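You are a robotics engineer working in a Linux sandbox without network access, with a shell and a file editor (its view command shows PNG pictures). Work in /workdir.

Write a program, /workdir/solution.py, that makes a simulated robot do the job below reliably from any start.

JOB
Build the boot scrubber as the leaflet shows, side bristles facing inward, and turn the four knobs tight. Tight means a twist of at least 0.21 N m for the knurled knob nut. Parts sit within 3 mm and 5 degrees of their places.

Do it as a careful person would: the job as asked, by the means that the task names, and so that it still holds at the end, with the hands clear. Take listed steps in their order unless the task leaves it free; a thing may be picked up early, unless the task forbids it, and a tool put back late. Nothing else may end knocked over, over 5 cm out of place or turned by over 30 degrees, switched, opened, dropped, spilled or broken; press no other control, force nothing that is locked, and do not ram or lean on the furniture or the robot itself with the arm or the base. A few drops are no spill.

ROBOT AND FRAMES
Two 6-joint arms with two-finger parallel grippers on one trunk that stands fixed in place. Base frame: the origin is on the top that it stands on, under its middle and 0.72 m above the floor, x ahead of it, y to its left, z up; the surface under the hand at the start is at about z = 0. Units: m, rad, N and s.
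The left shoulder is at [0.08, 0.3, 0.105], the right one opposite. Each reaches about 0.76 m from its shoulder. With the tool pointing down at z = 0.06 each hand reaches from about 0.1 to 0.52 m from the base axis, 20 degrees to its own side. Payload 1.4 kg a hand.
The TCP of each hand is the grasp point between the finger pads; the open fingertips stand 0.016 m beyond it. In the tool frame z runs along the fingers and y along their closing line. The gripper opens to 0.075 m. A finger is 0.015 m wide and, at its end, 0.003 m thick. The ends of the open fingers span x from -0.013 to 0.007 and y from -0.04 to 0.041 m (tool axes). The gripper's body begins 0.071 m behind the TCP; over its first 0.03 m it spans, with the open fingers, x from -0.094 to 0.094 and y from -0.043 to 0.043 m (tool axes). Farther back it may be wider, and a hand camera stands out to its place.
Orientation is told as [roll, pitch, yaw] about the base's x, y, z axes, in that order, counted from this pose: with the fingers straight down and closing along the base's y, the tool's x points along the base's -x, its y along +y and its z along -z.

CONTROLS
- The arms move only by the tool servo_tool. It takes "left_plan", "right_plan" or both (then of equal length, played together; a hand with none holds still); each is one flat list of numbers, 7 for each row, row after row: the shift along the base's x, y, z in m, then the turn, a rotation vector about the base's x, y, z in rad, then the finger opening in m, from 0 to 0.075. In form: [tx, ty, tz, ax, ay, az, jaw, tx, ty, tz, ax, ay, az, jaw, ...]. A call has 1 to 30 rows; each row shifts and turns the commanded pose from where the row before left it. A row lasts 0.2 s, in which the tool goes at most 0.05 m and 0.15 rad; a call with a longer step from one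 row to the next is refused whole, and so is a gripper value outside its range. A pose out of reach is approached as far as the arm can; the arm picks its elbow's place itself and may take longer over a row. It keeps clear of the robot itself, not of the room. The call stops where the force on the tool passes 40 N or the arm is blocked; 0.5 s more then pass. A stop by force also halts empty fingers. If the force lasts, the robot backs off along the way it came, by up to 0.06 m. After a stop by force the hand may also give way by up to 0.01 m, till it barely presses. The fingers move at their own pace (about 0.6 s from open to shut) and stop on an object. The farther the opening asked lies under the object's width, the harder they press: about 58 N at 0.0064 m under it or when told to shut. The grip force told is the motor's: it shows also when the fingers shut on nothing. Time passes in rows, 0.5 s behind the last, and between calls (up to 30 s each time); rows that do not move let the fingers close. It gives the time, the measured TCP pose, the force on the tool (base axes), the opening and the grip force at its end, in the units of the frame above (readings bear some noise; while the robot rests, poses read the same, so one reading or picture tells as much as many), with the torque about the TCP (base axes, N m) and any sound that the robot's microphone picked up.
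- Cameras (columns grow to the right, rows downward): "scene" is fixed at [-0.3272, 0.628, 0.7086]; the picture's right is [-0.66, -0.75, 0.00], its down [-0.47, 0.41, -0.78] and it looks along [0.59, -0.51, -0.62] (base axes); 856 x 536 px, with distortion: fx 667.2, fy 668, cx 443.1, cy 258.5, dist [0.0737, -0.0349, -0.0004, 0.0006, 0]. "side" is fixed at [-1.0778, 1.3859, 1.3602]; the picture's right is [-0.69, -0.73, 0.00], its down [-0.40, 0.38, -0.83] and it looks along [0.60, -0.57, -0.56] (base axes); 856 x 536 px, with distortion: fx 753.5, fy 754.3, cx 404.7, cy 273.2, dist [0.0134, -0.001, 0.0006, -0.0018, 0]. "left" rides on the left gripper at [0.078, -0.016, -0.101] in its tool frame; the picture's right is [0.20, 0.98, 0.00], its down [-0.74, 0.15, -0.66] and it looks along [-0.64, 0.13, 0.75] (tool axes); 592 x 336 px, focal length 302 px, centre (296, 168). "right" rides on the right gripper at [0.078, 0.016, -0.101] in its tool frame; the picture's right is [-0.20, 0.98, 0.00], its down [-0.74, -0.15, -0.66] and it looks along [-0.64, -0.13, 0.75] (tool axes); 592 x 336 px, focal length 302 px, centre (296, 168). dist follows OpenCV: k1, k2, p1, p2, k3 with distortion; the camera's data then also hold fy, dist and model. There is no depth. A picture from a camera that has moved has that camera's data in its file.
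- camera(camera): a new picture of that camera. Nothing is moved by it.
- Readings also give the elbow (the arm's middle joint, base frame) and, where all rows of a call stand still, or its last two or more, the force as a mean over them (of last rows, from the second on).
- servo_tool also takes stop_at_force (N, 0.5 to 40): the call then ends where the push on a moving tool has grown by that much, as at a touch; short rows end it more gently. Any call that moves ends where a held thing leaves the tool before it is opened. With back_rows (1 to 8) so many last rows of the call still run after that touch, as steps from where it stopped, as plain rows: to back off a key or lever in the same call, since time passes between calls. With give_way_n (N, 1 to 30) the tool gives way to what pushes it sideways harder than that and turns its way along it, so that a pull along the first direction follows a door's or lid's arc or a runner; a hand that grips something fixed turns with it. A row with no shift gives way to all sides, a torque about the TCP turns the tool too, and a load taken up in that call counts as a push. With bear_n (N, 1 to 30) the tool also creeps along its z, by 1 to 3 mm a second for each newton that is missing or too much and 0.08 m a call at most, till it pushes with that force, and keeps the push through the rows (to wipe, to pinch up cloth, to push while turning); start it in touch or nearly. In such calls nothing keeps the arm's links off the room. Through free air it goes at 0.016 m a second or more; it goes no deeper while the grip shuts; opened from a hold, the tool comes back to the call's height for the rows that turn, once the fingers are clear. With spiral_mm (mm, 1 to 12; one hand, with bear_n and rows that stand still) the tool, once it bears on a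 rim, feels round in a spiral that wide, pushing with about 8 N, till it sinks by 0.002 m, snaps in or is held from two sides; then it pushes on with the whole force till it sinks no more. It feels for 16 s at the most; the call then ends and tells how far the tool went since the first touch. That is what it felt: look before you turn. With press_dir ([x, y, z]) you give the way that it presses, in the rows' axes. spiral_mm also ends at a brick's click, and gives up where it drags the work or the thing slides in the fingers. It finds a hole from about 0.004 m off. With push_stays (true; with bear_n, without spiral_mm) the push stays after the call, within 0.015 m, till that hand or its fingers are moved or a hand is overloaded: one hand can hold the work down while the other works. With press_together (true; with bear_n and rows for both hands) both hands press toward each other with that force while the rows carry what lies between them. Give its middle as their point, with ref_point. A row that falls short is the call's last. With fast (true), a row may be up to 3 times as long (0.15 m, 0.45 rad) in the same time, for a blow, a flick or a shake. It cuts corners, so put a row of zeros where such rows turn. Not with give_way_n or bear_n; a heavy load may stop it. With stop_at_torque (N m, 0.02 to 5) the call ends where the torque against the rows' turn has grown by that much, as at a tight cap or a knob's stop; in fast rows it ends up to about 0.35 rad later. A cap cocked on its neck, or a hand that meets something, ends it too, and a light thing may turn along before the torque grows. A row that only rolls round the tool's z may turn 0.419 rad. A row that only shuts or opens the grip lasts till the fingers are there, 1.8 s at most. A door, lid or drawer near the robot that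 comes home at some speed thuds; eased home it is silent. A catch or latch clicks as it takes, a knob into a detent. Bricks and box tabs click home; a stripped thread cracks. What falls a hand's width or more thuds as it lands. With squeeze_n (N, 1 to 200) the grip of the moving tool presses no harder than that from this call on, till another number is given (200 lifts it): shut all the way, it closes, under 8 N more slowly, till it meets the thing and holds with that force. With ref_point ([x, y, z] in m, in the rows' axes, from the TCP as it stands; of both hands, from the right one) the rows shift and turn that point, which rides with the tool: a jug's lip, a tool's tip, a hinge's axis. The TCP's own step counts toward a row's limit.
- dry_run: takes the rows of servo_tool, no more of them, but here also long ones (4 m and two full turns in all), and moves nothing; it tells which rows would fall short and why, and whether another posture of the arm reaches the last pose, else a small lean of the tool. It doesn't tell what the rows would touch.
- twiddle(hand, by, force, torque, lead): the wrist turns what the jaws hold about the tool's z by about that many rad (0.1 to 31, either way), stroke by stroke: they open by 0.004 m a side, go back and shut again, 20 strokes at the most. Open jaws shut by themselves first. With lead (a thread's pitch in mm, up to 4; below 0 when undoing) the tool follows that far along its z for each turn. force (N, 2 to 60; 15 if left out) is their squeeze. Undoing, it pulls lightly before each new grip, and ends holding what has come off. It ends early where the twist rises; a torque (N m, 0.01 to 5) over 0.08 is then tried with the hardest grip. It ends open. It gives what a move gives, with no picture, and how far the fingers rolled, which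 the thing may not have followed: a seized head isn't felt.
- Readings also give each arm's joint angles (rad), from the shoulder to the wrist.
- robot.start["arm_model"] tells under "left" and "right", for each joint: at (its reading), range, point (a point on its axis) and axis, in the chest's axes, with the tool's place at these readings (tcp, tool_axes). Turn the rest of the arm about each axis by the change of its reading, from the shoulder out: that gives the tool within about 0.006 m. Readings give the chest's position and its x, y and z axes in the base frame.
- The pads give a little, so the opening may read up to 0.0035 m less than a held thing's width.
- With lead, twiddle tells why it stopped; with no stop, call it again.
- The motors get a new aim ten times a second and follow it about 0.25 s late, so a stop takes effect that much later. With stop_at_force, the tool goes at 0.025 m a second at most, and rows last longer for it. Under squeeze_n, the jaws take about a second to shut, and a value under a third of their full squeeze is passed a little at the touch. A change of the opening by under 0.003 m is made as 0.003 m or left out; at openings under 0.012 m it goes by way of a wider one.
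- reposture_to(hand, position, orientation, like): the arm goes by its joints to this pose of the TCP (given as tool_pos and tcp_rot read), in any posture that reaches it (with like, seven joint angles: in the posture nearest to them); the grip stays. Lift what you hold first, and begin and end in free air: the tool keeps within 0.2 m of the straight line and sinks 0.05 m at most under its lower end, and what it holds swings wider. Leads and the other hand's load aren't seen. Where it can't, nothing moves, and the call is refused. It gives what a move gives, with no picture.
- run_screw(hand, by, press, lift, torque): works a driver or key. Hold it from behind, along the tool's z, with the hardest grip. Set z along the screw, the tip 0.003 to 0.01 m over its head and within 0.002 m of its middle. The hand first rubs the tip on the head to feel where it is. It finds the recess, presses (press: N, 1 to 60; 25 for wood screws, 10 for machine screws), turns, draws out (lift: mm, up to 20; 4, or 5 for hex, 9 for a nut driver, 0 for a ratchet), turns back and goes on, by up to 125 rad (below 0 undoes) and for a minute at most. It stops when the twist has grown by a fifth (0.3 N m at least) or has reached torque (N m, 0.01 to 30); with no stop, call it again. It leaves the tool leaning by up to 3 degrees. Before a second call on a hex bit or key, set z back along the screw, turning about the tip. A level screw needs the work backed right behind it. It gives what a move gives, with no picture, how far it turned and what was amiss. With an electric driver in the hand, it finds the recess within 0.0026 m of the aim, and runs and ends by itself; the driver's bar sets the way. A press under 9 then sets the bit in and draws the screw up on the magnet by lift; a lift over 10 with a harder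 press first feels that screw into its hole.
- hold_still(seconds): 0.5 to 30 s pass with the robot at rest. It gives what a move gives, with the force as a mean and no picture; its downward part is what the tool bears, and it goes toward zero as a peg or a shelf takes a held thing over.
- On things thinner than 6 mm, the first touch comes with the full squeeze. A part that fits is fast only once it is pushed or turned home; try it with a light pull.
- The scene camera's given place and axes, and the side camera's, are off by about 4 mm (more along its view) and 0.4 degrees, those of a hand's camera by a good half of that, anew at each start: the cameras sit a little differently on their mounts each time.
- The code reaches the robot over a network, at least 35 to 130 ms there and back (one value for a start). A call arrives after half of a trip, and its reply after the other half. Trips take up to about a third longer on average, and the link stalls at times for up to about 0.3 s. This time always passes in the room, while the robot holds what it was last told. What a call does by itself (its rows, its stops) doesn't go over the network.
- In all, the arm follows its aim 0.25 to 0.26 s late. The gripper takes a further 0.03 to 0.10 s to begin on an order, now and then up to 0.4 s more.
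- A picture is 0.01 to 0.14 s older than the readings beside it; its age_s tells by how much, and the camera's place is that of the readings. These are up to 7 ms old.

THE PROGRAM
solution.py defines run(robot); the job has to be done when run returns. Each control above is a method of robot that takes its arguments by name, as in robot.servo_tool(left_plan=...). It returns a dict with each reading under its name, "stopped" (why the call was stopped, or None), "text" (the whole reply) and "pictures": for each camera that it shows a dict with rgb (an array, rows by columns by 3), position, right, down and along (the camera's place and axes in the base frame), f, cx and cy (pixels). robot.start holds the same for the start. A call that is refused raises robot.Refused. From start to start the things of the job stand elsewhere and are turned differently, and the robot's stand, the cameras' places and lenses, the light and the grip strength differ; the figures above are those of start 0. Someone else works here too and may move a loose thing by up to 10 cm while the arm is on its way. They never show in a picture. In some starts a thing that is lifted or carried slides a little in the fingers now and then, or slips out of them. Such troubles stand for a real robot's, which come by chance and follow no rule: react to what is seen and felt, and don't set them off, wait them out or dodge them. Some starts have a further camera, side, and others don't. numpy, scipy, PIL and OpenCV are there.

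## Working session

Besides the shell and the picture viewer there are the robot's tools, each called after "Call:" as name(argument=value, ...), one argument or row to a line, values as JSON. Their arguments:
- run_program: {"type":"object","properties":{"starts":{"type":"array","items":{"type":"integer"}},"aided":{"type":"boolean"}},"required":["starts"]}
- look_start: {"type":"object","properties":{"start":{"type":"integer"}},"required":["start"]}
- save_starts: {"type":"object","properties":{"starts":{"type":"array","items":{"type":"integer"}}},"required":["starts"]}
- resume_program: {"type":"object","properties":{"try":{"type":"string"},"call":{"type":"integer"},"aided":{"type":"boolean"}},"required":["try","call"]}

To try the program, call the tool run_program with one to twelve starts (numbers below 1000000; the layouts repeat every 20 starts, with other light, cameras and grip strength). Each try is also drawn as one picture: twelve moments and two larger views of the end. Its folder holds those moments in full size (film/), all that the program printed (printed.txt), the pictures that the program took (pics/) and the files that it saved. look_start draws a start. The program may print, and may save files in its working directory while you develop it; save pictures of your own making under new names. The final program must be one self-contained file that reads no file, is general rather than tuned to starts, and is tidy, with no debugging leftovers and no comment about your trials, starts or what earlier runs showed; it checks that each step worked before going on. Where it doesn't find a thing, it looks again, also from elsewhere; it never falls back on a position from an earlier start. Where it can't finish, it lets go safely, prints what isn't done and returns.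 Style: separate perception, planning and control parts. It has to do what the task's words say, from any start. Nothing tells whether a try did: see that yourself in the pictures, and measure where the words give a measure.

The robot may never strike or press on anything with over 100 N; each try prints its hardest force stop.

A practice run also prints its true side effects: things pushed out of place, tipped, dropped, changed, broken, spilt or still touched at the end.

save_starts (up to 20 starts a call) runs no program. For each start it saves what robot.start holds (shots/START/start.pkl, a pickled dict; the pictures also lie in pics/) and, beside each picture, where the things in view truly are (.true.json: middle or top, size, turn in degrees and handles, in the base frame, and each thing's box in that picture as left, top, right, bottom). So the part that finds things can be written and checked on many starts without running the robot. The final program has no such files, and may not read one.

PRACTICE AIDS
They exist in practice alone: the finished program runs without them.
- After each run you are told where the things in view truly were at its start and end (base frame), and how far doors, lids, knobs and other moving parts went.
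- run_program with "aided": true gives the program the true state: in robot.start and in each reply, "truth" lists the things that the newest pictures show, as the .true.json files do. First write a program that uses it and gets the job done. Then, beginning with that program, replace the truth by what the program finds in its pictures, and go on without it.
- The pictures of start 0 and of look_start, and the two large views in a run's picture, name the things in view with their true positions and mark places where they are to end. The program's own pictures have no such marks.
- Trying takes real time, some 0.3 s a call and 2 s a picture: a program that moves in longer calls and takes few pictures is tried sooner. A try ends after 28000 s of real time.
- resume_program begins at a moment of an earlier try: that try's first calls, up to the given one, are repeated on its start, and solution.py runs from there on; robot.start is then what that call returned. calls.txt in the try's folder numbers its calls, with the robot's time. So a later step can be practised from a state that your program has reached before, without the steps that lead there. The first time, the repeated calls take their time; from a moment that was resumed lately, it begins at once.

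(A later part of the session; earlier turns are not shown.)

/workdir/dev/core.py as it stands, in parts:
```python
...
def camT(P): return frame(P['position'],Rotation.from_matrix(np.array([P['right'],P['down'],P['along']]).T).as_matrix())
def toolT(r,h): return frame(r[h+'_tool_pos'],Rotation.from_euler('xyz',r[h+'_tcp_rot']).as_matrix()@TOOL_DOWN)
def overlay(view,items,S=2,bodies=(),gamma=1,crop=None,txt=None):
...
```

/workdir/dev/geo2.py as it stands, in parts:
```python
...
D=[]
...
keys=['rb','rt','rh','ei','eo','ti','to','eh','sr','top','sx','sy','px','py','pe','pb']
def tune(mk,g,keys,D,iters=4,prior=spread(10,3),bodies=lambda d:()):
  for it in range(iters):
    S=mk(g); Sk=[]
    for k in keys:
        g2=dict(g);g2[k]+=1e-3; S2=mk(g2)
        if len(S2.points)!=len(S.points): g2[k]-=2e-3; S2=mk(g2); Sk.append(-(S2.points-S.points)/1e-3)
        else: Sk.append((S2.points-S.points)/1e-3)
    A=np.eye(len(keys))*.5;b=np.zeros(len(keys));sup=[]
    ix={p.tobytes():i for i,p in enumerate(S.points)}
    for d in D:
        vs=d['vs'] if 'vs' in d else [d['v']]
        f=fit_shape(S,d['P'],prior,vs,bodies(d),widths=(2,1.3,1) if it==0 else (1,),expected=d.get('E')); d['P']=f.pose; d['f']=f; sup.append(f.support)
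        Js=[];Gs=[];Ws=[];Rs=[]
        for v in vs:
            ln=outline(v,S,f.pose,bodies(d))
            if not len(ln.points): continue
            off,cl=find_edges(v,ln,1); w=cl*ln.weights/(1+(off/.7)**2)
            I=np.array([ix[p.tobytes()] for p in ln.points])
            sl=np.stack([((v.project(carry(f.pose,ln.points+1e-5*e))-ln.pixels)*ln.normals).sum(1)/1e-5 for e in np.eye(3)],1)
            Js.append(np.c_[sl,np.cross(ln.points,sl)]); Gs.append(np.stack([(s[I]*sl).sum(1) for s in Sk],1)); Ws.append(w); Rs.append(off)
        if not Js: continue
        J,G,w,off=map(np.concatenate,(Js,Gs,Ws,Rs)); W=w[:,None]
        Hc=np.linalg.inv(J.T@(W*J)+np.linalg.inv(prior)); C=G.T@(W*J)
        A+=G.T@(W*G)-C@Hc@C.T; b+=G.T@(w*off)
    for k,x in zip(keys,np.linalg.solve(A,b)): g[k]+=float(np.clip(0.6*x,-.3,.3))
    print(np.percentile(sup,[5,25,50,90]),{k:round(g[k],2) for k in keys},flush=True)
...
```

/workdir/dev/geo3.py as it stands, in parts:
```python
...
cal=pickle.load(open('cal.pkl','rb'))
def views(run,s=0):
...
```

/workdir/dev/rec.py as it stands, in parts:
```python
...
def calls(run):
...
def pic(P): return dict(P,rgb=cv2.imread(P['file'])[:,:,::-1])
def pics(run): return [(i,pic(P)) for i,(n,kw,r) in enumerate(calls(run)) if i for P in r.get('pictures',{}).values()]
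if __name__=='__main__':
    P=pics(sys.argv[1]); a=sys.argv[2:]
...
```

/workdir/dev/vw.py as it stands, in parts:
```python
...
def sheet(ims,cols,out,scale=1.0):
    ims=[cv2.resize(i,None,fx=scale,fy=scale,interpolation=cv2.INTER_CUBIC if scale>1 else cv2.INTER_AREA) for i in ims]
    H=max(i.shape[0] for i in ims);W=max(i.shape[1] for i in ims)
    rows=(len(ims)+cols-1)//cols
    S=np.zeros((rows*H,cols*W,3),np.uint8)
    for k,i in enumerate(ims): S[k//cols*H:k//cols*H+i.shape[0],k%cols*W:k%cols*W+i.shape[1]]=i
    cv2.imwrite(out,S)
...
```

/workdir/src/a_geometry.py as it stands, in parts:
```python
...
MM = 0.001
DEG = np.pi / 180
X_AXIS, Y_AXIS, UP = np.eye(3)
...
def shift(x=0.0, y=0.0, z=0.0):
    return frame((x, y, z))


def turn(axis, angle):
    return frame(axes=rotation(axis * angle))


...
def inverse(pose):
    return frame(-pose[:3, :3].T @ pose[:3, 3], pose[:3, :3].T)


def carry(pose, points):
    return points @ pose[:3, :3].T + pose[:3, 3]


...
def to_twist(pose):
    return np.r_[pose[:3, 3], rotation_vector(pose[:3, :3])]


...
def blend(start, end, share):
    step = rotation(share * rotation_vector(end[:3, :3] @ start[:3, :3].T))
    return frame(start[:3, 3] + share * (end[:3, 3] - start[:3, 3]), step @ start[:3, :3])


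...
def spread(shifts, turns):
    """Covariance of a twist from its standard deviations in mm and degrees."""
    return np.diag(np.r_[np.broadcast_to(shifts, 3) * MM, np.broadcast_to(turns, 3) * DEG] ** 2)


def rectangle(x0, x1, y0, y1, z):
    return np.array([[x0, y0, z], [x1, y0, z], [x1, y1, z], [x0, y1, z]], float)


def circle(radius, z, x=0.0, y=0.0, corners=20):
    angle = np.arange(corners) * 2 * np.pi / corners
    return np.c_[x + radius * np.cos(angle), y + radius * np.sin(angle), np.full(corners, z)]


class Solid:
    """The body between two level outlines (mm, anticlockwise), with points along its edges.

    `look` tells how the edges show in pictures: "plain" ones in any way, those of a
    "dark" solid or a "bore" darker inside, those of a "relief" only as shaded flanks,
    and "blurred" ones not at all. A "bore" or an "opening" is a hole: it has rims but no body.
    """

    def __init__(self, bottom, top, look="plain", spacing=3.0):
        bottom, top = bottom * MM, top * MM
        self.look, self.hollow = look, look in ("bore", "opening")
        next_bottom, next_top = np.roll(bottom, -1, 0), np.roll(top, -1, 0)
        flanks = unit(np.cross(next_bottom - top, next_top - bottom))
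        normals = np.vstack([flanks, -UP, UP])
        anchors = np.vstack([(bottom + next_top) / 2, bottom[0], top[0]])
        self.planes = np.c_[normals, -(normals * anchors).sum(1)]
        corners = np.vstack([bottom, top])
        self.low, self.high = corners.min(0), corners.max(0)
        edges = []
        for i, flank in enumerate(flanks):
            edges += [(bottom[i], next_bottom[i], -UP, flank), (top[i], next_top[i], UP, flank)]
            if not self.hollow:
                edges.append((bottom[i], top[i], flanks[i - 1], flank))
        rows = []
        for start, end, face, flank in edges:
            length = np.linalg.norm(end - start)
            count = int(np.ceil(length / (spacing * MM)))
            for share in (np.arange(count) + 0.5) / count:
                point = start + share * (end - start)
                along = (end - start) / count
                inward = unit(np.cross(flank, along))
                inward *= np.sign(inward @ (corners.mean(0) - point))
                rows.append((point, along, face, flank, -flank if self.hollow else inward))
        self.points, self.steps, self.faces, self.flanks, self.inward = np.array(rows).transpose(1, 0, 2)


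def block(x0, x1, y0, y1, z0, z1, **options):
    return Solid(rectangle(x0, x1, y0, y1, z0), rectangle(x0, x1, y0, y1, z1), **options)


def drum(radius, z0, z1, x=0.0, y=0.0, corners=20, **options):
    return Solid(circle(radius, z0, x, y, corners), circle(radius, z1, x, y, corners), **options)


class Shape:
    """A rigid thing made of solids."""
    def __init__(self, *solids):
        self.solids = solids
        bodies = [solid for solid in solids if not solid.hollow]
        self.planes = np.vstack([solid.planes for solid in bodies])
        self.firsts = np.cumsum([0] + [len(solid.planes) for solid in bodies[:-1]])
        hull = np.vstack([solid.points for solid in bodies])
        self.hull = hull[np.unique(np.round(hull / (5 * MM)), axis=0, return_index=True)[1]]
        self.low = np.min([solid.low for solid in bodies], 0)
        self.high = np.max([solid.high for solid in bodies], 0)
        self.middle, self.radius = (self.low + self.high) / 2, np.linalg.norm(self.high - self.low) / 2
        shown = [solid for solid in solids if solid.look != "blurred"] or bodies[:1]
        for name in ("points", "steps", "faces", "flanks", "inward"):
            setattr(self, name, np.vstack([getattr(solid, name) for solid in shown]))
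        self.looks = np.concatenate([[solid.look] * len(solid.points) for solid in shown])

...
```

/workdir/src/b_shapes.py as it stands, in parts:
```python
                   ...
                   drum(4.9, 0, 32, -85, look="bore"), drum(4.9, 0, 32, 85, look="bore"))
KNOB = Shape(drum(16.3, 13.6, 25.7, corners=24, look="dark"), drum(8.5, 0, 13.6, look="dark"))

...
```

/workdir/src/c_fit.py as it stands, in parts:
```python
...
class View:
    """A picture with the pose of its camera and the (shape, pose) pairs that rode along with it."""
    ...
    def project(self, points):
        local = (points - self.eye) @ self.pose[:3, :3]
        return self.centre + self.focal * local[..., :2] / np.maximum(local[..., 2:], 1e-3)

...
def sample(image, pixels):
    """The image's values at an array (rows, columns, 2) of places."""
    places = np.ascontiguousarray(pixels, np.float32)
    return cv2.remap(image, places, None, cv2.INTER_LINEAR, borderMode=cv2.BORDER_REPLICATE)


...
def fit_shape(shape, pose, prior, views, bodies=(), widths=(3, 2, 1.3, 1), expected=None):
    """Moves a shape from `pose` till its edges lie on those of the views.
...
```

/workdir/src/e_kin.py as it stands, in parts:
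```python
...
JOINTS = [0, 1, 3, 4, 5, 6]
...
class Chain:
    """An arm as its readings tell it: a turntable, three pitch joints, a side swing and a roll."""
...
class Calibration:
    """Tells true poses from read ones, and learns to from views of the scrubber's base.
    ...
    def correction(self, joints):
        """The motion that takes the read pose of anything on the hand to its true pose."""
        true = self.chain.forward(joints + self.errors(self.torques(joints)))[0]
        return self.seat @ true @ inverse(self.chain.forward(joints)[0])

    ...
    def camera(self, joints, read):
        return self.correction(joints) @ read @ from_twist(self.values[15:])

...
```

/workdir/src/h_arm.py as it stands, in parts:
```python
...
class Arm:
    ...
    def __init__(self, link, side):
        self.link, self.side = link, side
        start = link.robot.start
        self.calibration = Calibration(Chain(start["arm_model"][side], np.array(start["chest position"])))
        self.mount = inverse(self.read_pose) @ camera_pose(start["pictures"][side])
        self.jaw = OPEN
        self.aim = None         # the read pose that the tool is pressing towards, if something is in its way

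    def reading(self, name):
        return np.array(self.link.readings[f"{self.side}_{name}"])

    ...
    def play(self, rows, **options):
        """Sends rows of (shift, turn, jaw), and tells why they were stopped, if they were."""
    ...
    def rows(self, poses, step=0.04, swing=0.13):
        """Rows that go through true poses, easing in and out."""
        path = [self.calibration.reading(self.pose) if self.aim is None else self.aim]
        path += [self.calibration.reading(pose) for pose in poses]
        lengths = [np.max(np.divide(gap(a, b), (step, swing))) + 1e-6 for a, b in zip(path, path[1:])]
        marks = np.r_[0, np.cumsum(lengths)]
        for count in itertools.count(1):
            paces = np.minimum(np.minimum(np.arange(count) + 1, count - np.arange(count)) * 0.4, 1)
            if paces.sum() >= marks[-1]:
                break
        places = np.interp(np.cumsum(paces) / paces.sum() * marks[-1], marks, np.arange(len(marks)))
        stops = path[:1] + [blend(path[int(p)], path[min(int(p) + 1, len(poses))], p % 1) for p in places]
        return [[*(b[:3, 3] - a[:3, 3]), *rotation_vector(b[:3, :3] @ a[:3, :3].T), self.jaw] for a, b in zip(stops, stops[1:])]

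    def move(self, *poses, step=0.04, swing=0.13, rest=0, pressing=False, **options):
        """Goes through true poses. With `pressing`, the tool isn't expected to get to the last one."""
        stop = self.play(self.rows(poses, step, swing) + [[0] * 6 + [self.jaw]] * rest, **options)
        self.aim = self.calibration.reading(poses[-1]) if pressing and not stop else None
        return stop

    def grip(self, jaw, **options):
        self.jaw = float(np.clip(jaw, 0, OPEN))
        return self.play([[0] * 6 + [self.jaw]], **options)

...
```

```bash
cd /workdir; cut -c1-420 runs/008_start0/notes.txt
```

```text
[   5    5.9] locate 0.93 58 [-0.879  0.199  0.663  0.162 -0.064 -0.191]
[   8    9.1] settled 2 [-0.314  0.011 -1.287 -0.014  0.238  0.21 ]
[   9    9.1] locate 0.93 60 [-0.251  0.421  0.13   0.118 -0.064 -0.103]
[  10   11.3] shut pos [411.72  375.753  30.601] open 0.0185 grip 22.1 F [1.3 0.  0.9] M [-0.03  0.01  0.  ] None 
[  12   12.9] inhand 0.92 39 [-0.184 -0.402  0.215  0.098  0.033 -0.006]
[  15   16.1] inhand 0.98 49 [ 0.57  -0.22  -0.068 -0.04   0.053  0.002]
[  15   16.1]    base 0.88 215 shift at thing [1.057 0.101 0.609]
[  15   16.1] align [-0.367 -0.018  5.465] [0.058 0.232]
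[  18   19.3] peck (0, 0) from [-0.173 -0.24  -2.081] to [  0.481  -0.773 -14.923] [ 3.3 -0.9  1.8]
[  22   23.7] peck (0, 1) from [-0.881  1.414 -0.582] to [  1.187   1.338 -10.715] [ 0.4 -0.7 -0.3]
[  26   28.4] peck (0, -1) from [-0.175 -0.275 -0.369] to [ -0.002  -1.263 -14.305] [0.6 1.  0.2]
[  30   32.9] peck (1, 0) from [ 1.627  0.642 -1.502] to [  0.196  -0.097 -13.998] [ 2.2 -0.2  1.5]
[  34   37.3] peck (-1, 0) from [-2.7    0.216 -1.142] to [-1.529 -0.323 -3.682] [ 1.6 -0.6  7.1]
[  38   41.7] peck (0, 2) from [-0.281  2.409 -0.984] to [  0.883   1.58  -10.972] [ 1.5 -1.6  1.7]
[  42   46.2] peck (2, 0) from [ 2.332  1.235 -0.779] to [  1.599  -0.398 -14.003] [-0.1  0.2  0. ]
[  46   50.8] peck (0, -3) from [ 0.135 -3.63   0.477] to [ 0.127 -3.366 -3.571] [ 0.7 -0.4  5.6]
[  48   52.2] inhand 0.95 41 [-0.434  0.287 -0.055 -0.025  0.109  0.005]
[  48   52.2]    base 0.88 223 shift at thing [ 0.73  -0.622  0.492]
[  48   52.2] align [-1.338 -3.146  0.518] [ 0.272 -0.146]
[  50   53.0] inhand 0.97 42 [-0.193 -0.063 -0.258  0.001 -0.026  0.001]
[  50   53.0]    base 0.88 220 shift at thing [ 0.281 -1.6    0.43 ]
[  50   53.0] align [-0.333 -1.777 -0.482] [ 0.131 -0.131]
[  52   53.9] inhand 0.97 50 [ 0.343 -0.245  0.181 -0.027 -0.031  0.003]
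[  52   53.9]    base 0.89 219 shift at thing [ 0.266 -1.306  0.423]
[  52   53.9] align [ 0.15  -0.087 -0.692] [ 0.203 -0.162]
[  54   55.5] from [-0.111  2.008 -1.167]
[  55   73.0] spiral [-0.12   0.483 -4.711 -1.827 -6.22   0.746]
[  55   73.0]  pos [406.154 161.544 148.167] open 0.0185 grip 21.6 F [-1.9  0.7  8.1] M [ 0.04 -0.03  0.  ] None 
[  56   73.0] inhand 0.94 40 [-0.281  0.297  0.054 -0.087  0.232  0.005]
[  56   73.0]    base 0.92 133 shift at thing [1.826 0.018 1.73 ]
[  58   74.1] inhand 0.97 42 [-0.302  0.199  0.078 -0.087  0.313  0.003]
[  58   74.1]    base 0.91 142 shift at thing [2.174 0.346 1.702]
[  58   74.1] align [ 3.519  1.527 -2.841] [-5.929  1.653]
[  60   75.3] inhand 0.96 41 [-0.02   0.1    0.098 -0.034 -0.038  0.003]
[  60   75.3]    base 0.89 209 shift at thing [2.187 0.563 1.457]
[  60   75.3] align [ 2.822  1.422 -3.321] [-0.075 -0.342]
[  62   76.2] inhand 0.94 40 [-0.22  -0.199 -1.058 -0.007 -0.01  -0.   ]
[  62   76.2]    base 0.88 222 shift at thing [2.59  0.648 1.597]
[  62   76.2] align [-0.211 -0.235 -6.284] [ 1.016 -0.019]
[  64   77.8] from [-0.973  0.15  -4.277]
[  65   88.4] spiral [ -0.198   0.144 -72.518  -0.11    0.443  -0.198]
[  65   88.4]  pos [404.141 158.883  80.019] open 0.0185 grip 21.9 F [ 2.2 -0.4  1.1] M [ 0.05 -0.03  0.02] None 
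[  66   88.4] inhand 0.76 27 [ 0.391  0.089  0.773  0.009 -0.11   0.002]
[  66   88.4]    base 0.84 248 shift at thing [2.676 0.545 1.216]
[  67   89.6] down pos [404.142 158.763  62.103] open 0.0185 grip 21.5 F [ 1.8 -1.4  1. ] M [ 0.03 -0.09  0.03] None 
[  69   90.7] let go pos [390.314 162.017  57.857] open 0.0353 grip 0.0 F [ 1.1 -0.3  1.4] M [ 0.   -0.11 -0.02] None 
[  77   98.2] locate 0.41 20 [-0.053  0.611  0.071  0.026  0.002 -0.158]
[  80  101.5] settled 2 [-0.637 -0.118  2.698  0.035 -0.155  0.097]
[  81  101.5] locate 0.42 23 [ 0.681 -1.316  0.637 -0.023 -0.001 -0.077]
[  82  103.6] shut pos [ 445.963 -130.446   36.446] open 0.0315 grip 22.7 F [1.8 1.8 3.8] M [-0.07  0.04 -0.04] None 
[  84  105.1] inhand 0.37 19 [ 0.117  1.251  1.063  0.534 -1.043 -0.004]
[  84  105.1] (array([ 1.076,  0.305,  1.311,  1.48 ,  1.577, -0.617]), np.float64(0.05589497177660996))
[  87  109.3] inhand 0.39 18 [ 0.279  0.389 -0.463  0.24  -0.474  0.009]
[  87  109.3]    base 0.87 623 shift at thing [1.098 0.393 0.121]
[  87  109.3] align [0.612 1.111 1.811] [-0.067 -0.439]
[  89  110.3] inhand 0.38 19 [-0.024 -0.138  0.305  0.072 -0.146 -0.002]
[  89  110.3]    base 0.87 617 shift at thing [0.82  0.189 0.076]
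[  89  110.3] align [ 0.091 -0.448 -0.832] [ 0.005 -0.29 ]
[  91  111.2] inhand 0.34 16 [-0.232 -0.12   0.688  0.126 -0.222  0.001]
[  91  111.2]    base 0.88 632 shift at thing [0.782 0.527 0.442]
[  91  111.2] align [-0.824 -0.397  2.244] [-0.196 -0.242]
[  93  112.1] inhand 0.34 16 [-0.084 -0.057  0.437  0.117 -0.209  0.002]
[  93  112.1]    base 0.88 619 shift at thing [0.08  0.783 0.282]
[  93  112.1] align [-0.459  0.935  1.091] [ 0.094 -0.231]
[  94  113.8] press [-0.101 -0.045 -4.944  0.672 -0.134 -0.   ]
[  94  113.8]  pos [239.375 -42.976 155.243] open 0.0315 grip 23.5 F [0.6 2.1 4.9] M [ 0.02 -0.01  0.  ] None 
[  95  113.8] inhand 0.43 20 [-0.07  -0.066  0.978 -0.052  0.101 -0.002]
[  95  113.8]    base 0.88 616 shift at thing [-0.426  0.455  0.414]
[  96  115.7] turn [ -2.243   1.828  -4.756  -0.375  -2.173 -47.837]
[  96  115.7]  pos [237.232 -41.104 155.431] open 0.0315 grip 22.9 F [0.8 0.6 3.9] M [ 0.02 -0.05  0.07] None 
[  97  117.5] turn [ -2.3     5.297  -5.024  -1.524  -3.479 -95.707]
[  97  117.5]  pos [237.176 -37.634 155.163] open 0.0315 grip 22.6 F [1.9 2.1 5.6] M [-0.02 -0.01  0.04] None 
[  98  119.2] turn [   0.694    7.209   -5.272   -2.586   -5.008 -143.751]
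[  98  119.2]  pos [240.17  -35.723 154.915] open 0.0315 grip 23.1 F [0.7 1.8 5.4] M [-0.1  -0.04  0.05] None 
[  99  119.2] inhand 0.41 19 [-0.244  0.034 -0.073  0.081 -0.085 -0.001]
[  99  119.2]    base 0.9 385 shift at thing [-0.327  1.547  0.665]
[ 102  120.7] [{'name': 'scrubber base', 'centre': [0.325, 0.058, 0.064], 'size': [0.25, 0.26, 0.128], 'yaw': -90.0, 'tilt': 0, 'foot_top_z': [0.0, 0.129]}, {'name': 'red sole brush', 'centre': [0.28, 0.233, 0.029], 'size': [0.04, 0.21, 0.04], 'yaw': -90.0, 'tilt': 0, 'foot_top_z': [0.009, 0.049]}, {'name': 'red sole brush', 'centre': [0.28, 0.301, 0.029], 'size': [0.04, 0.21, 0.04], 'yaw': -90.0, 'tilt': 0, 'foot_to
[ 103  125.2] twiddle [   0.955    6.857   -4.785   -3.937   -6.794 -144.281]
[ 103  125.2]  pos [240.431 -36.075 155.403] open 0.0 grip 0.1 F [ 0.2 -0.7 -0.2] M [0.   0.   0.02] the jaws are shut, and hold nothing 
[ 103  125.2] clock: 125.2
left_tool_pos: [0.3018, 0.3603, 0.2029]
left_tcp_rot: [0.04, -0.429, -0.038]
left_wrist_force: [0.4, 0.6, -0.3]
left_mean force: [0.44, 0.17, 0.39]
left_wrist_torque: [-0.01, -0.04, 0.01]
left_opening: 0.0353
left_finger_force: 0.1
left_joint angles: [-0.251, -0.271, 0.0, 1.758, 1.229, 1.491, -0.264]
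left_elbow: [0.0109, 0.2871, 0.3591]
right_tool_pos: [0.2356, -0.0258, 0.1589]
right_tcp_rot: [-0.026, -0.01, -0.822]
right_wrist_force: [0.2, -0.7, -0.2]
right_mean force: [0.21, 0.32, 0.25]
right_wrist_torque: [0.0, 0.0, 0.02]
right_opening: 0.0
right_finger_force: 0.1
right_joint a
[ 105  127.4] twiddle [   0.855    6.862   -4.782   -3.937   -6.794 -144.281]
[ 105  127.4]  pos [240.331 -36.07  155.406] open 0.0 grip 0.0 F [ 1.4 -0.5 -0.2] M [-0.02 -0.01  0.  ] the jaws are shut, and hold nothing 
[ 105  127.4] clock: 127.4
left_tool_pos: [0.3018, 0.3603, 0.2029]
left_tcp_rot: [0.04, -0.429, -0.038]
left_wrist_force: [1.0, -0.6, 0.1]
left_mean force: [0.49, 0.11, 0.47]
left_wrist_torque: [0.01, 0.0, -0.01]
left_opening: 0.0353
left_finger_force: 0.1
left_joint angles: [-0.251, -0.271, 0.0, 1.758, 1.229, 1.491, -0.264]
left_elbow: [0.0109, 0.2871, 0.3591]
right_tool_pos: [0.2355, -0.0258, 0.1589]
right_tcp_rot: [-0.026, -0.01, -0.822]
right_wrist_force: [1.4, -0.5, -0.2]
right_mean force: [0.1, -0.1, 0.02]
right_wrist_torque: [-0.02, -0.01, 0.0]
right_opening: 0.0
right_finger_force: 0.0
right_joint a
[ 107  129.5] twiddle [   0.855    6.862   -4.782   -3.937   -6.794 -144.281]
[ 107  129.5]  pos [240.331 -36.07  155.406] open 0.0 grip 0.1 F [ 0.5 -0.1 -0.1] M [-0.01 -0.04  0.02] the jaws are shut, and hold nothing 
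[ 107  129.5] clock: 129.5
left_tool_pos: [0.3018, 0.3603, 0.2029]
left_tcp_rot: [0.04, -0.429, -0.038]
left_wrist_force: [0.3, -0.1, 0.3]
left_mean force: [0.59, 0.0, 0.31]
left_wrist_torque: [0.02, -0.03, 0.02]
left_opening: 0.0353
left_finger_force: 0.1
left_joint angles: [-0.251, -0.271, 0.0, 1.758, 1.229, 1.491, -0.264]
left_elbow: [0.0109, 0.2871, 0.3591]
right_tool_pos: [0.2355, -0.0258, 0.1589]
right_tcp_rot: [-0.026, -0.01, -0.822]
right_wrist_force: [0.5, -0.1, -0.1]
right_mean force: [0.06, -0.07, -0.2]
right_wrist_torque: [-0.01, -0.04, 0.02]
right_opening: 0.0
right_finger_force: 0.1
right_join
[ 109  131.6] twiddle [   0.855    6.862   -4.782   -3.937   -6.794 -144.281]
[ 109  131.6]  pos [240.331 -36.07  155.406] open 0.0 grip 0.1 F [0.  0.2 0.1] M [ 0.02  0.01 -0.04] the jaws are shut, and hold nothing 
[ 109  131.6] clock: 131.6
left_tool_pos: [0.3017, 0.3603, 0.2029]
left_tcp_rot: [0.04, -0.429, -0.038]
left_wrist_force: [-0.2, -0.7, 0.2]
left_mean force: [0.43, -0.01, 0.11]
left_wrist_torque: [0.02, -0.01, -0.01]
left_opening: 0.0353
left_finger_force: 0.1
left_joint angles: [-0.251, -0.271, 0.0, 1.758, 1.229, 1.491, -0.264]
left_elbow: [0.0109, 0.2871, 0.3591]
right_tool_pos: [0.2355, -0.0258, 0.1589]
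right_tcp_rot: [-0.026, -0.01, -0.822]
right_wrist_force: [0.0, 0.2, 0.1]
right_mean force: [0.26, 0.17, -0.01]
right_wrist_torque: [0.02, 0.01, -0.04]
right_opening: 0.0
right_finger_force: 0.1
right_joi
```

```bash
cd /workdir/dev; python - <<'E'
from rec import *
C=calls('008')
for i in list(range(53,56))+list(range(62,74)):
    n,kw,r=C[i]
    if n=='camera': continue
    pl=np.array(kw['left_plan']).reshape(-1,7)
    print(i,len(pl),pl[:,:3].sum(0)/MM,pl[:,3:6].sum(0)/DEG,pl[-1,6],'->',np.array(r['left_tool_pos'])/MM,np.array(r['left_tcp_rot'])/DEG,r['left_wrist_force'],r['clock'],repr(r['text'][:r['text'].index('clock')]),repr(r['text'][r['text'].index('head pan'):]))
E
python rec.py 008 15 56 66 68 70 72 87 95 99
```

```text
[15, 56, 66, 68, 70, 72, 87, 95, 99]Traceback (most recent call last):
  File "<stdin>", line 7, in <module>
ValueError: substring not found
```

View /workdir/v/a.png

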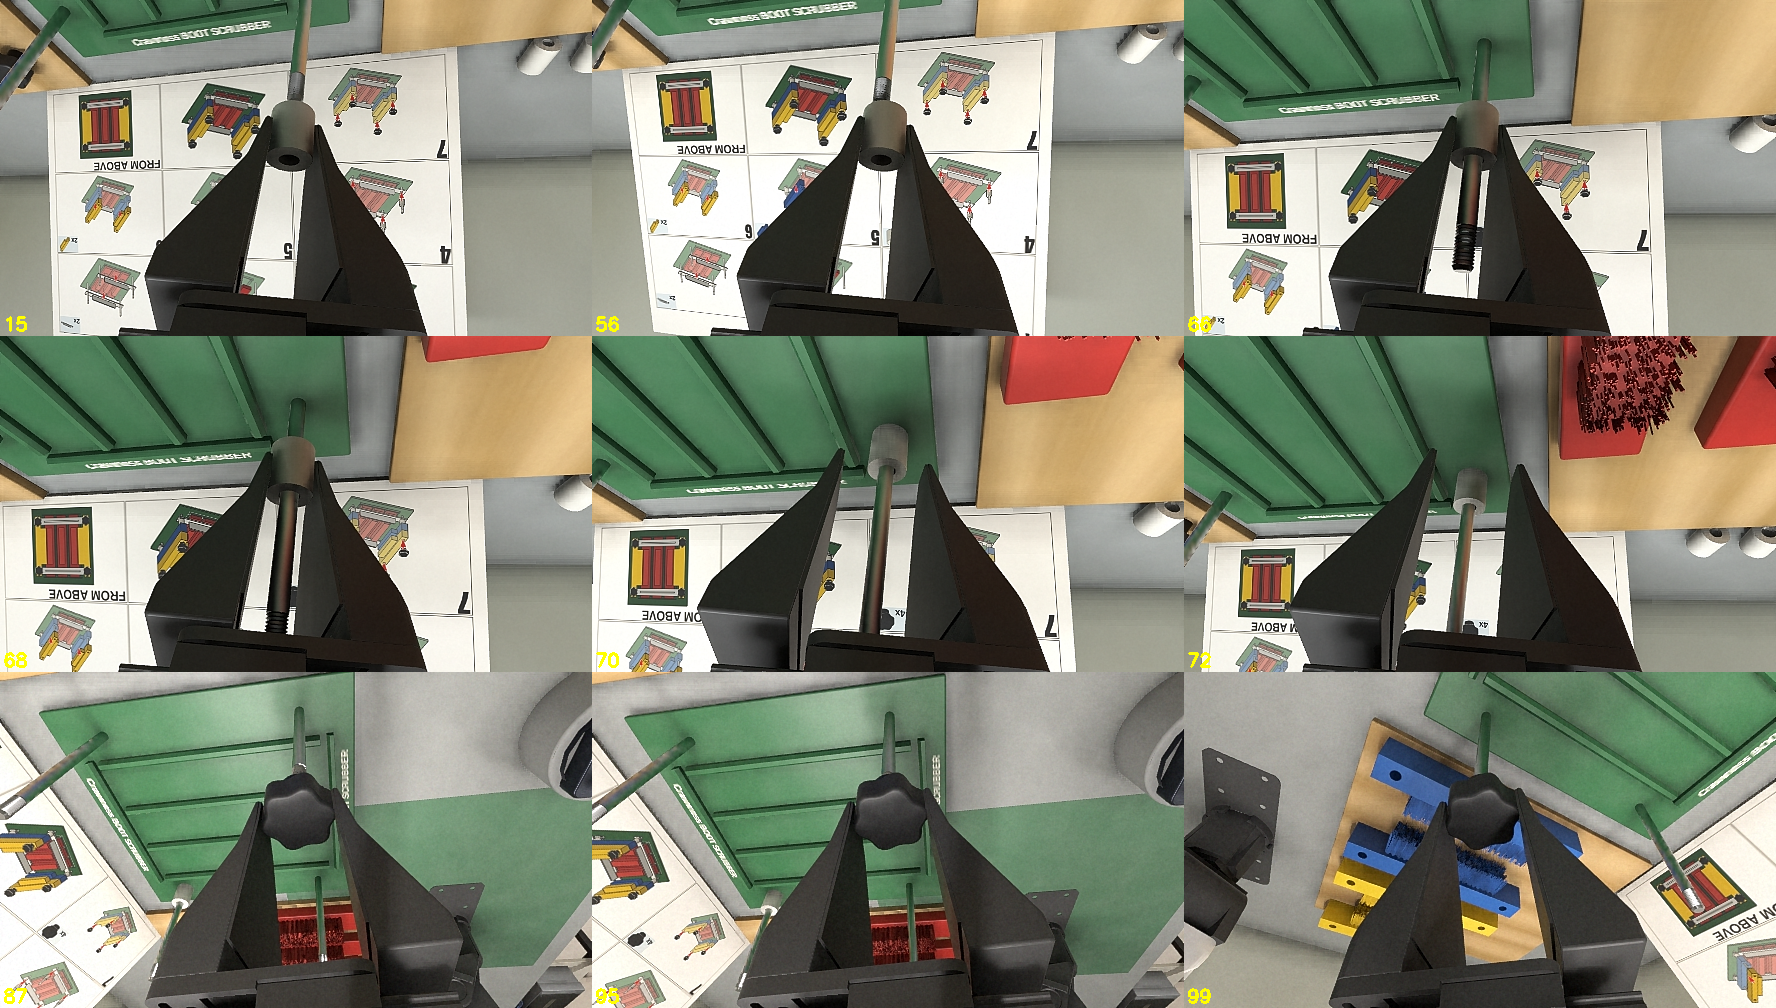

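```bash
cd /workdir/dev; cat >> rec.py <<'E'
def show(run,lo,hi):
    C=calls(run)
    for i in range(lo,min(hi+1,len(C))):
        n,kw,r=C[i]
        if n=='camera' or 'refused' in r: print(i,n,kw if n=='camera' else r); continue
        h='left' if 'left_plan' in kw or kw.get('hand')=='left' else 'right'
        pl=np.array(kw.get(h+'_plan',[0]*7)).reshape(-1,7)
        extra=[l for l in r['text'].split('\n') if not l.startswith(('left','right','clock','chest','head pan'))]
        print(i,h[0],len(pl),np.round(pl[:,:3].sum(0)/MM,1),np.round(pl[:,3:6].sum(0)/DEG,1),round(pl[-1,6],4),{k:v for k,v in kw.items() if 'plan' not in k} or '','->',np.array(r[h+'_tool_pos'])/MM,np.round(np.array(r[h+'_tcp_rot'])/DEG,1),r[h+'_wrist_force'],r[h+'_wrist_torque'],r[h+'_opening'],r['clock'],extra or '')
E
python -c "
from rec import *
show('008',53,73)"
```

```text
53 l 1 [-0.2  2.2  0.7] [-0.2 -0.2  0. ] 0.0  -> [408.3 161.3 155.8] [  1.8 -20.4 -24. ] [3.4, -1.2, 2.1] [0.04, 0.03, 0.0] 0.0185 54.7 
54 l 1 [ 0.1 -0.3  0.9] [-0.  -0.1 -0.1] 0.0  -> [408.3 161.  155.5] [  1.9 -20.4 -24.1] [-3.8, 1.2, -3.3] [0.03, -0.02, -0.03] 0.0185 55.5 
55 l 2 [0. 0. 0.] [0. 0. 0.] 0.0 {'bear_n': 6, 'spiral_mm': 4, 'press_dir': [0, 0, -1]} -> [408.4 159.3 152.6] [  2.6 -27.  -23.6] [-1.9, 0.7, 8.1] [0.04, -0.03, 0.0] 0.0185 73.0 ['the left tool went since the first touch: [-0.0001, -0.0005, -0.0001]']
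56 camera {'camera': 'left'}
57 l 2 [-0.   0.1  4.7] [0. 0. 0.] 0.0  -> [408.1 159.  152.6] [  2.7 -26.8 -24.4] [-1.7, 1.0, 5.1] [0.0, -0.08, 0.02] 0.0185 74.1 
58 camera {'camera': 'left'}
59 l 3 [-1.7 -2.   3. ] [ 1.7  5.9 -0.1] 0.0  -> [409.3 157.9 152.2] [  2.1 -20.6 -24.1] [-1.1, 1.5, 2.8] [-0.02, -0.08, -0.02] 0.0185 75.3 
60 camera {'camera': 'left'}
61 l 1 [-2.8 -1.3  3.3] [-0.3  0.1 -0. ] 0.0  -> [406.6 156.3 150.1] [  1.4 -19.7 -24. ] [-2.3, 2.5, -2.1] [-0.04, -0.14, 0.02] 0.0185 76.2 
62 camera {'camera': 'left'}
63 l 1 [-2.6  0.3  6.3] [-0. -1.  0.] 0.0  -> [406.2 156.1 148.2] [  2.  -20.  -24.1] [5.8, -0.7, 1.7] [0.03, -0.02, 0.0] 0.0185 77.1 
64 l 1 [-2.2  0.5  8.2] [-0.5 -0.5 -0.1] 0.0  -> [405.5 156.7 152.1] [  1.9 -20.  -24.1] [2.5, -0.3, -2.3] [-0.01, -0.11, 0.01] 0.0185 77.8 
65 l 2 [0. 0. 0.] [0. 0. 0.] 0.0 {'bear_n': 6, 'spiral_mm': 4, 'press_dir': [0, 0, -1]} -> [406.4 155.9  83.8] [  1.5 -20.3 -24.2] [2.2, -0.4, 1.1] [0.05, -0.03, 0.02] 0.0185 88.4 ['the left tool went since the first touch: [0.0005, 0.0002, -0.0527]']
66 camera {'camera': 'left'}
67 l 3 [ -0.   -0.2 -18.1] [ 0.  0. -0.] 0.0  -> [406.4 155.6  65.8] [  1.5 -20.3 -24.2] [1.8, -1.4, 1.0] [0.03, -0.09, 0.03] 0.0185 89.6 
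68 camera {'camera': 'left'}
69 l 1 [0. 0. 0.] [0. 0. 0.] 0.035  -> [392.6 159.   61.2] [  0.6 -16.7 -23.8] [1.1, -0.3, 1.4] [0.0, -0.11, -0.02] 0.0353 90.7 
70 camera {'camera': 'left'}
71 l 3 [-29.8  12.4  10. ] [0. 0. 0.] 0.035  -> [357.4 172.9  65.1] [  0.4 -15.2 -23.7] [1.7, -1.2, 1.0] [0.03, -0.02, 0.0] 0.0353 91.9 
72 camera {'camera': 'left'}
73 l 4 [-0.   1.  88.3] [ 0. -0. -0.] 0.035  -> [355.7 174.9 154.3] [  0.1 -15.  -23.6] [-5.2, 1.5, -3.5] [0.01, -0.05, 0.04] 0.0353 93.3 
```

```bash
cd /workdir; cat >> dev/core.py <<'E'
def hand_shape(opening):
    so=[]
    for s in(-1,1):
        i=s*opening/MM/2
        so+=[Solid(rectangle(-72,7,*sorted((i,i+s*25)),-70),rectangle(-7,7,*sorted((i,i+s*3)),16)),Solid(rectangle(-94,7,*sorted((i,i+s*25)),-72),rectangle(-70,6,*sorted((i,i+s*22)),-52))]
    return Shape(*so,block(-94,9,-42,42,-98,-69))
E
cd dev; cat > t6.py <<'E'
from geo3 import *
V=views('005_start0')
ims=[]
for i,y in((28,-.132),(28,-.202),(24,-.202)):
    v=V[i]; f=fit_shape(KNOB,shift(.446,y-.001,.0098),spread((2,2,.3),.1),[v],widths=(4,3,3))
    a=np.arange(-24,24,.1); A,B=np.meshgrid(a,a)
    im=sample(v.image,v.project(carry(f.pose,np.stack([A,B,0*A+26],-1)*MM)))[:,:,::-1]; im=np.clip(255*(im/255)**.5,0,255).astype(np.uint8).copy()
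    for r in(14,17): cv2.circle(im,(240,240),r*10,(0,255,255),1)
    ims.append(im)
v=V[29]; im=np.clip(255*(v.image[:,:,::-1]/255)**.5,0,255).astype(np.uint8)[50:170,320:440]; ims.append(cv2.resize(im,(480,480),interpolation=cv2.INTER_CUBIC))
sheet(ims,4,'../v/a.png')
E
python t6.py
```

```text
(no output)
```

View /workdir/v/a.png

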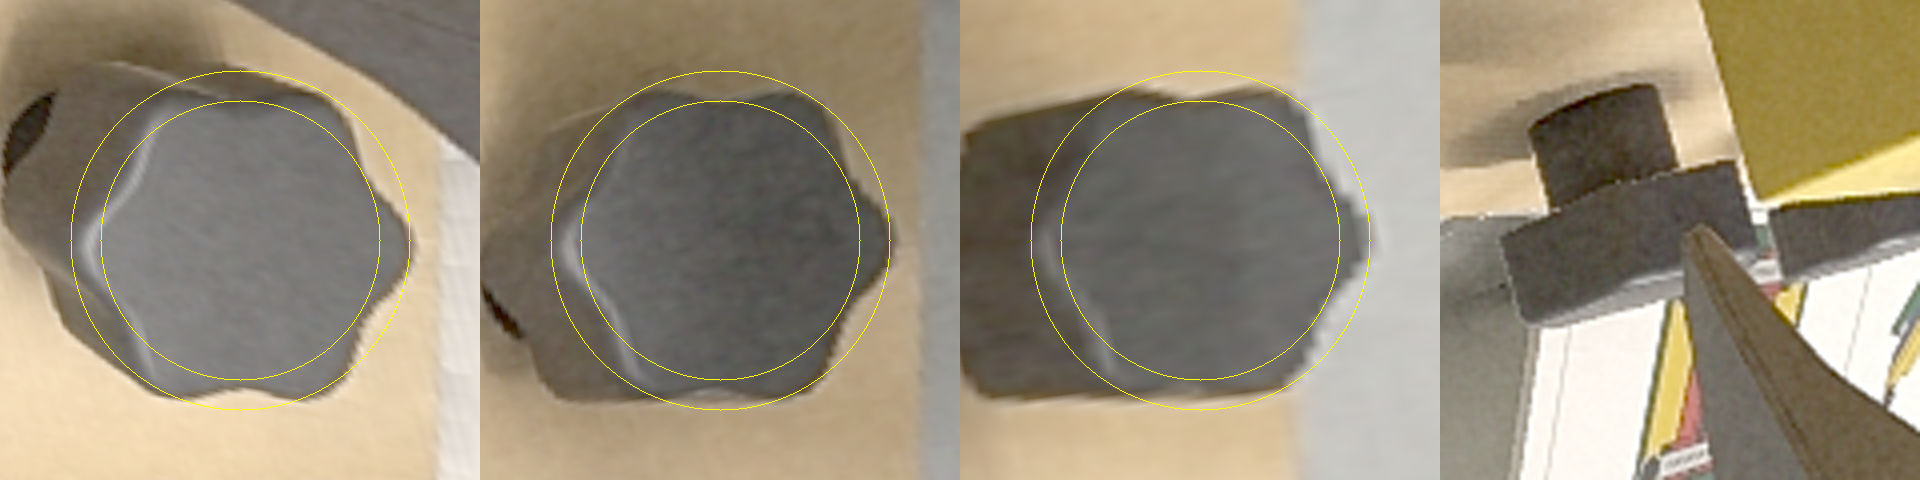

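```bash
cd /workdir; python - <<'E'
s=open('src/a_geometry.py').read()
s=s.replace('''def circle(radius, z, x=0.0, y=0.0, corners=20):
    angle = np.arange(corners) * 2 * np.pi / corners
''','''def circle(radius, z, x=0.0, y=0.0, corners=20, lobes=0, wave=0.0):
    angle = np.arange(corners) * 2 * np.pi / corners
    radius = radius + wave * np.cos(lobes * angle)
''')
s=s.replace('''and "blurred" ones not at all. A "bore" or an "opening" is a hole: it has rims but no body.
    """

    def __init__(self, bottom, top, look="plain", spacing=3.0):
        bottom, top = bottom * MM, top * MM
        self.look, self.hollow = look, look in ("bore", "opening")
''','''and "blurred" ones not at all. A "bore" or an "opening" is a hole. Holes, and solids
    that aren't convex, are not `filled`: they have edges but no body.
    """

    def __init__(self, bottom, top, look="plain", spacing=3.0, filled=True):
        bottom, top = bottom * MM, top * MM
        hollow = look in ("bore", "opening")
        self.look, self.filled = look, filled and not hollow
''').replace("if not self.hollow:","if not hollow:").replace("-flank if self.hollow else","-flank if hollow else").replace("if not solid.hollow]","if solid.filled]")
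open('src/a_geometry.py','w').write(s)
s=open('src/b_shapes.py').read()
s=s.replace('''KNOB = Shape(drum(16.3, 13.6, 25.7, corners=24, look="dark"), drum(8.5, 0, 13.6, look="dark"))''','''KNOB = Shape(Solid(*[circle(15.7, z, corners=48, lobes=6, wave=1.3) for z in (14, 25.6)], "dark", filled=False),
             drum(15.5, 14, 25.6, look="blurred"), drum(8.5, 0, 14, look="dark"))''')
open('src/b_shapes.py','w').write(s)
s=open('src/h_arm.py').read()
s=s.replace('''        self.aim = None         # the read pose that the tool is pressing towards, if something is in its way
''','''        self.aim = self.read_pose       # where the tool would come to rest, as read, with nothing in its way
''')
s=s.replace('''        path = [self.calibration.reading(self.pose) if self.aim is None else self.aim]
        path += [self.calibration.reading(pose) for pose in poses]
''','''        path = [self.aim] + [self.calibration.reading(pose) for pose in poses]
''')
a=s.index('    def move('); b=s.index('    def grip(')
s=s[:a]+'''    def move(self, *poses, step=0.04, swing=0.13, rest=0, touching=False, **options):
        """Goes through true poses. With `touching`, something may hold the tool off the last one."""
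        stop = self.play(self.rows(poses, step, swing) + [[0] * 6 + [self.jaw]] * rest, **options)
        self.aim = blend(self.calibration.reading(poses[-1]), self.read_pose, 1 if stop else 0 if touching else 0.7)
        return stop

'''+s[b:]
open('src/h_arm.py','w').write(s)
E
cd dev; cat > geo5.py <<'E'
from geo3 import *
from rec import *
src=open('geo2.py').read(); exec(src[src.index('def tune'):src.index("if __name__")])
def knob(g): return Shape(Solid(*[circle(g['R'],z,corners=48,lobes=6,wave=g['w']) for z in(g['z'],g['h'])],'dark',filled=False,spacing=3.5),drum(15.5,14,25,look='blurred'),drum(g['r'],0,14,look='dark'))
g=dict(R=15.7,w=1.3,z=14,h=25.6,r=8.5)
V=views('005_start0'); D=[]
for i in (24,26,28):
    for y in(-.132,-.202):
        P=shift(.446,y-.001,.0098)
        f=max((fit_shape(knob(g),P@turn(UP,a*DEG),spread((2,2,.5),(.3,.3,15)),[V[i]],widths=(4,3,2,1.3,1)) for a in(0,20,40)),key=lambda f:f.amount)
        print(i,y,f.support,f.amount,to_twist(inverse(P)@f.pose)/[MM,MM,MM,DEG,DEG,DEG])
        if f.amount>18: D.append(dict(v=V[i],P=f.pose))
C=calls('008'); c=Calibration(Chain(C[0][2]['arm_model']['right'],np.array([0,0,.105]))); c.values=cal[0,'right']
for i in(81,84,87,95,99):
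    r=[x[2] for x in C[:i] if x[0]!='camera'][-1]; q=np.array(r['right_joint angles'])[JOINTS]; T=c.correction(q)@toolT(r,'right'); p=pic(C[i][2]['pictures']['right'])
    v=View(p,c.camera(q,camT(p)),[(hand_shape(r['right_opening']),T)]); P=shift(*(T[:3,3]-[0,0,.0275]))
    f=max((fit_shape(knob(g),P@turn(UP,a*DEG),spread((2,2,2),(.5,.5,15)),[v],widths=(4,3,2,1.3,1)) for a in(0,20,40)),key=lambda f:f.amount)
    print(i,f.support,f.amount,to_twist(inverse(T)@f.pose)[:3]/MM); D.append(dict(v=v,P=f.pose))
tune(knob,g,list(g),D,8,spread((2,2,.7),(.3,.3,5)))
ims=[]
for d in D:
    x,y=d['v'].project(carry(d['P'],np.array([0,0,.016]))); x=np.clip(x-55,0,480);y=np.clip(y-55,0,225)
    ims.append(overlay(d['v'],[(knob(g),d['P'])],3,crop=(x,y,x+110,y+110),txt=round(d['f'].support,2),gamma=.7))
sheet(ims,5,'../v/a.png')
E
python geo5.py
```

```text
24 -0.132 0.0 0.0 [0. 0. 0. 0. 0. 0.]
24 -0.202 0.8249793026505399 37.29447435806296 [ 0.01  -0.614  0.152 -0.02  -0.004 58.977]
26 -0.132 0.7923113383221689 17.173611518228675 [1.285 0.295 0.119 0.004 0.006 1.9  ]
26 -0.202 0.7125222246017053 34.12365185823545 [ 0.877 -0.111  0.337  0.013 -0.043 60.399]
28 -0.132 0.7283962083770064 41.50543295691305 [-0.759  0.635  0.351 -0.002 -0.053 -0.076]
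28 -0.202 0.8505074768847259 47.57744256337736 [-0.276  0.693  0.334 -0.017 -0.036  0.299]
81 0.7840112482663254 43.785656566958004 [ 0.01  -2.29  29.875]
84 0.9118381120448356 40.56876401720802 [ 1.506 -0.059 26.457]
87 0.8313251136356777 36.943775879054186 [ 1.223  0.152 26.201]
95 0.7848857712718397 34.85732250532984 [ 0.76   0.44  26.063]
99 0.7717491271219653 35.16095746898679 [ 1.71   1.248 26.175]
[0.737 0.776 0.793 0.879] {'R': 15.75, 'w': 1.35, 'z': 13.71, 'h': 25.43, 'r': 8.72}
[0.757 0.772 0.789 0.893] {'R': 15.74, 'w': 1.38, 'z': 13.65, 'h': 25.42, 'r': 8.77}
[0.764 0.774 0.804 0.875] {'R': 15.76, 'w': 1.39, 'z': 13.51, 'h': 25.3, 'r': 8.87}
[0.768 0.774 0.803 0.895] {'R': 15.77, 'w': 1.4, 'z': 13.44, 'h': 25.25, 'r': 8.93}
[0.768 0.786 0.812 0.88 ] {'R': 15.78, 'w': 1.41, 'z': 13.34, 'h': 25.16, 'r': 9.0}
[0.767 0.785 0.813 0.896] {'R': 15.78, 'w': 1.42, 'z': 13.28, 'h': 25.11, 'r': 9.05}
[0.769 0.785 0.815 0.874] {'R': 15.79, 'w': 1.42, 'z': 13.25, 'h': 25.09, 'r': 9.07}
[0.765 0.787 0.818 0.872] {'R': 15.79, 'w': 1.42, 'z': 13.2, 'h': 25.04, 'r': 9.11}
```

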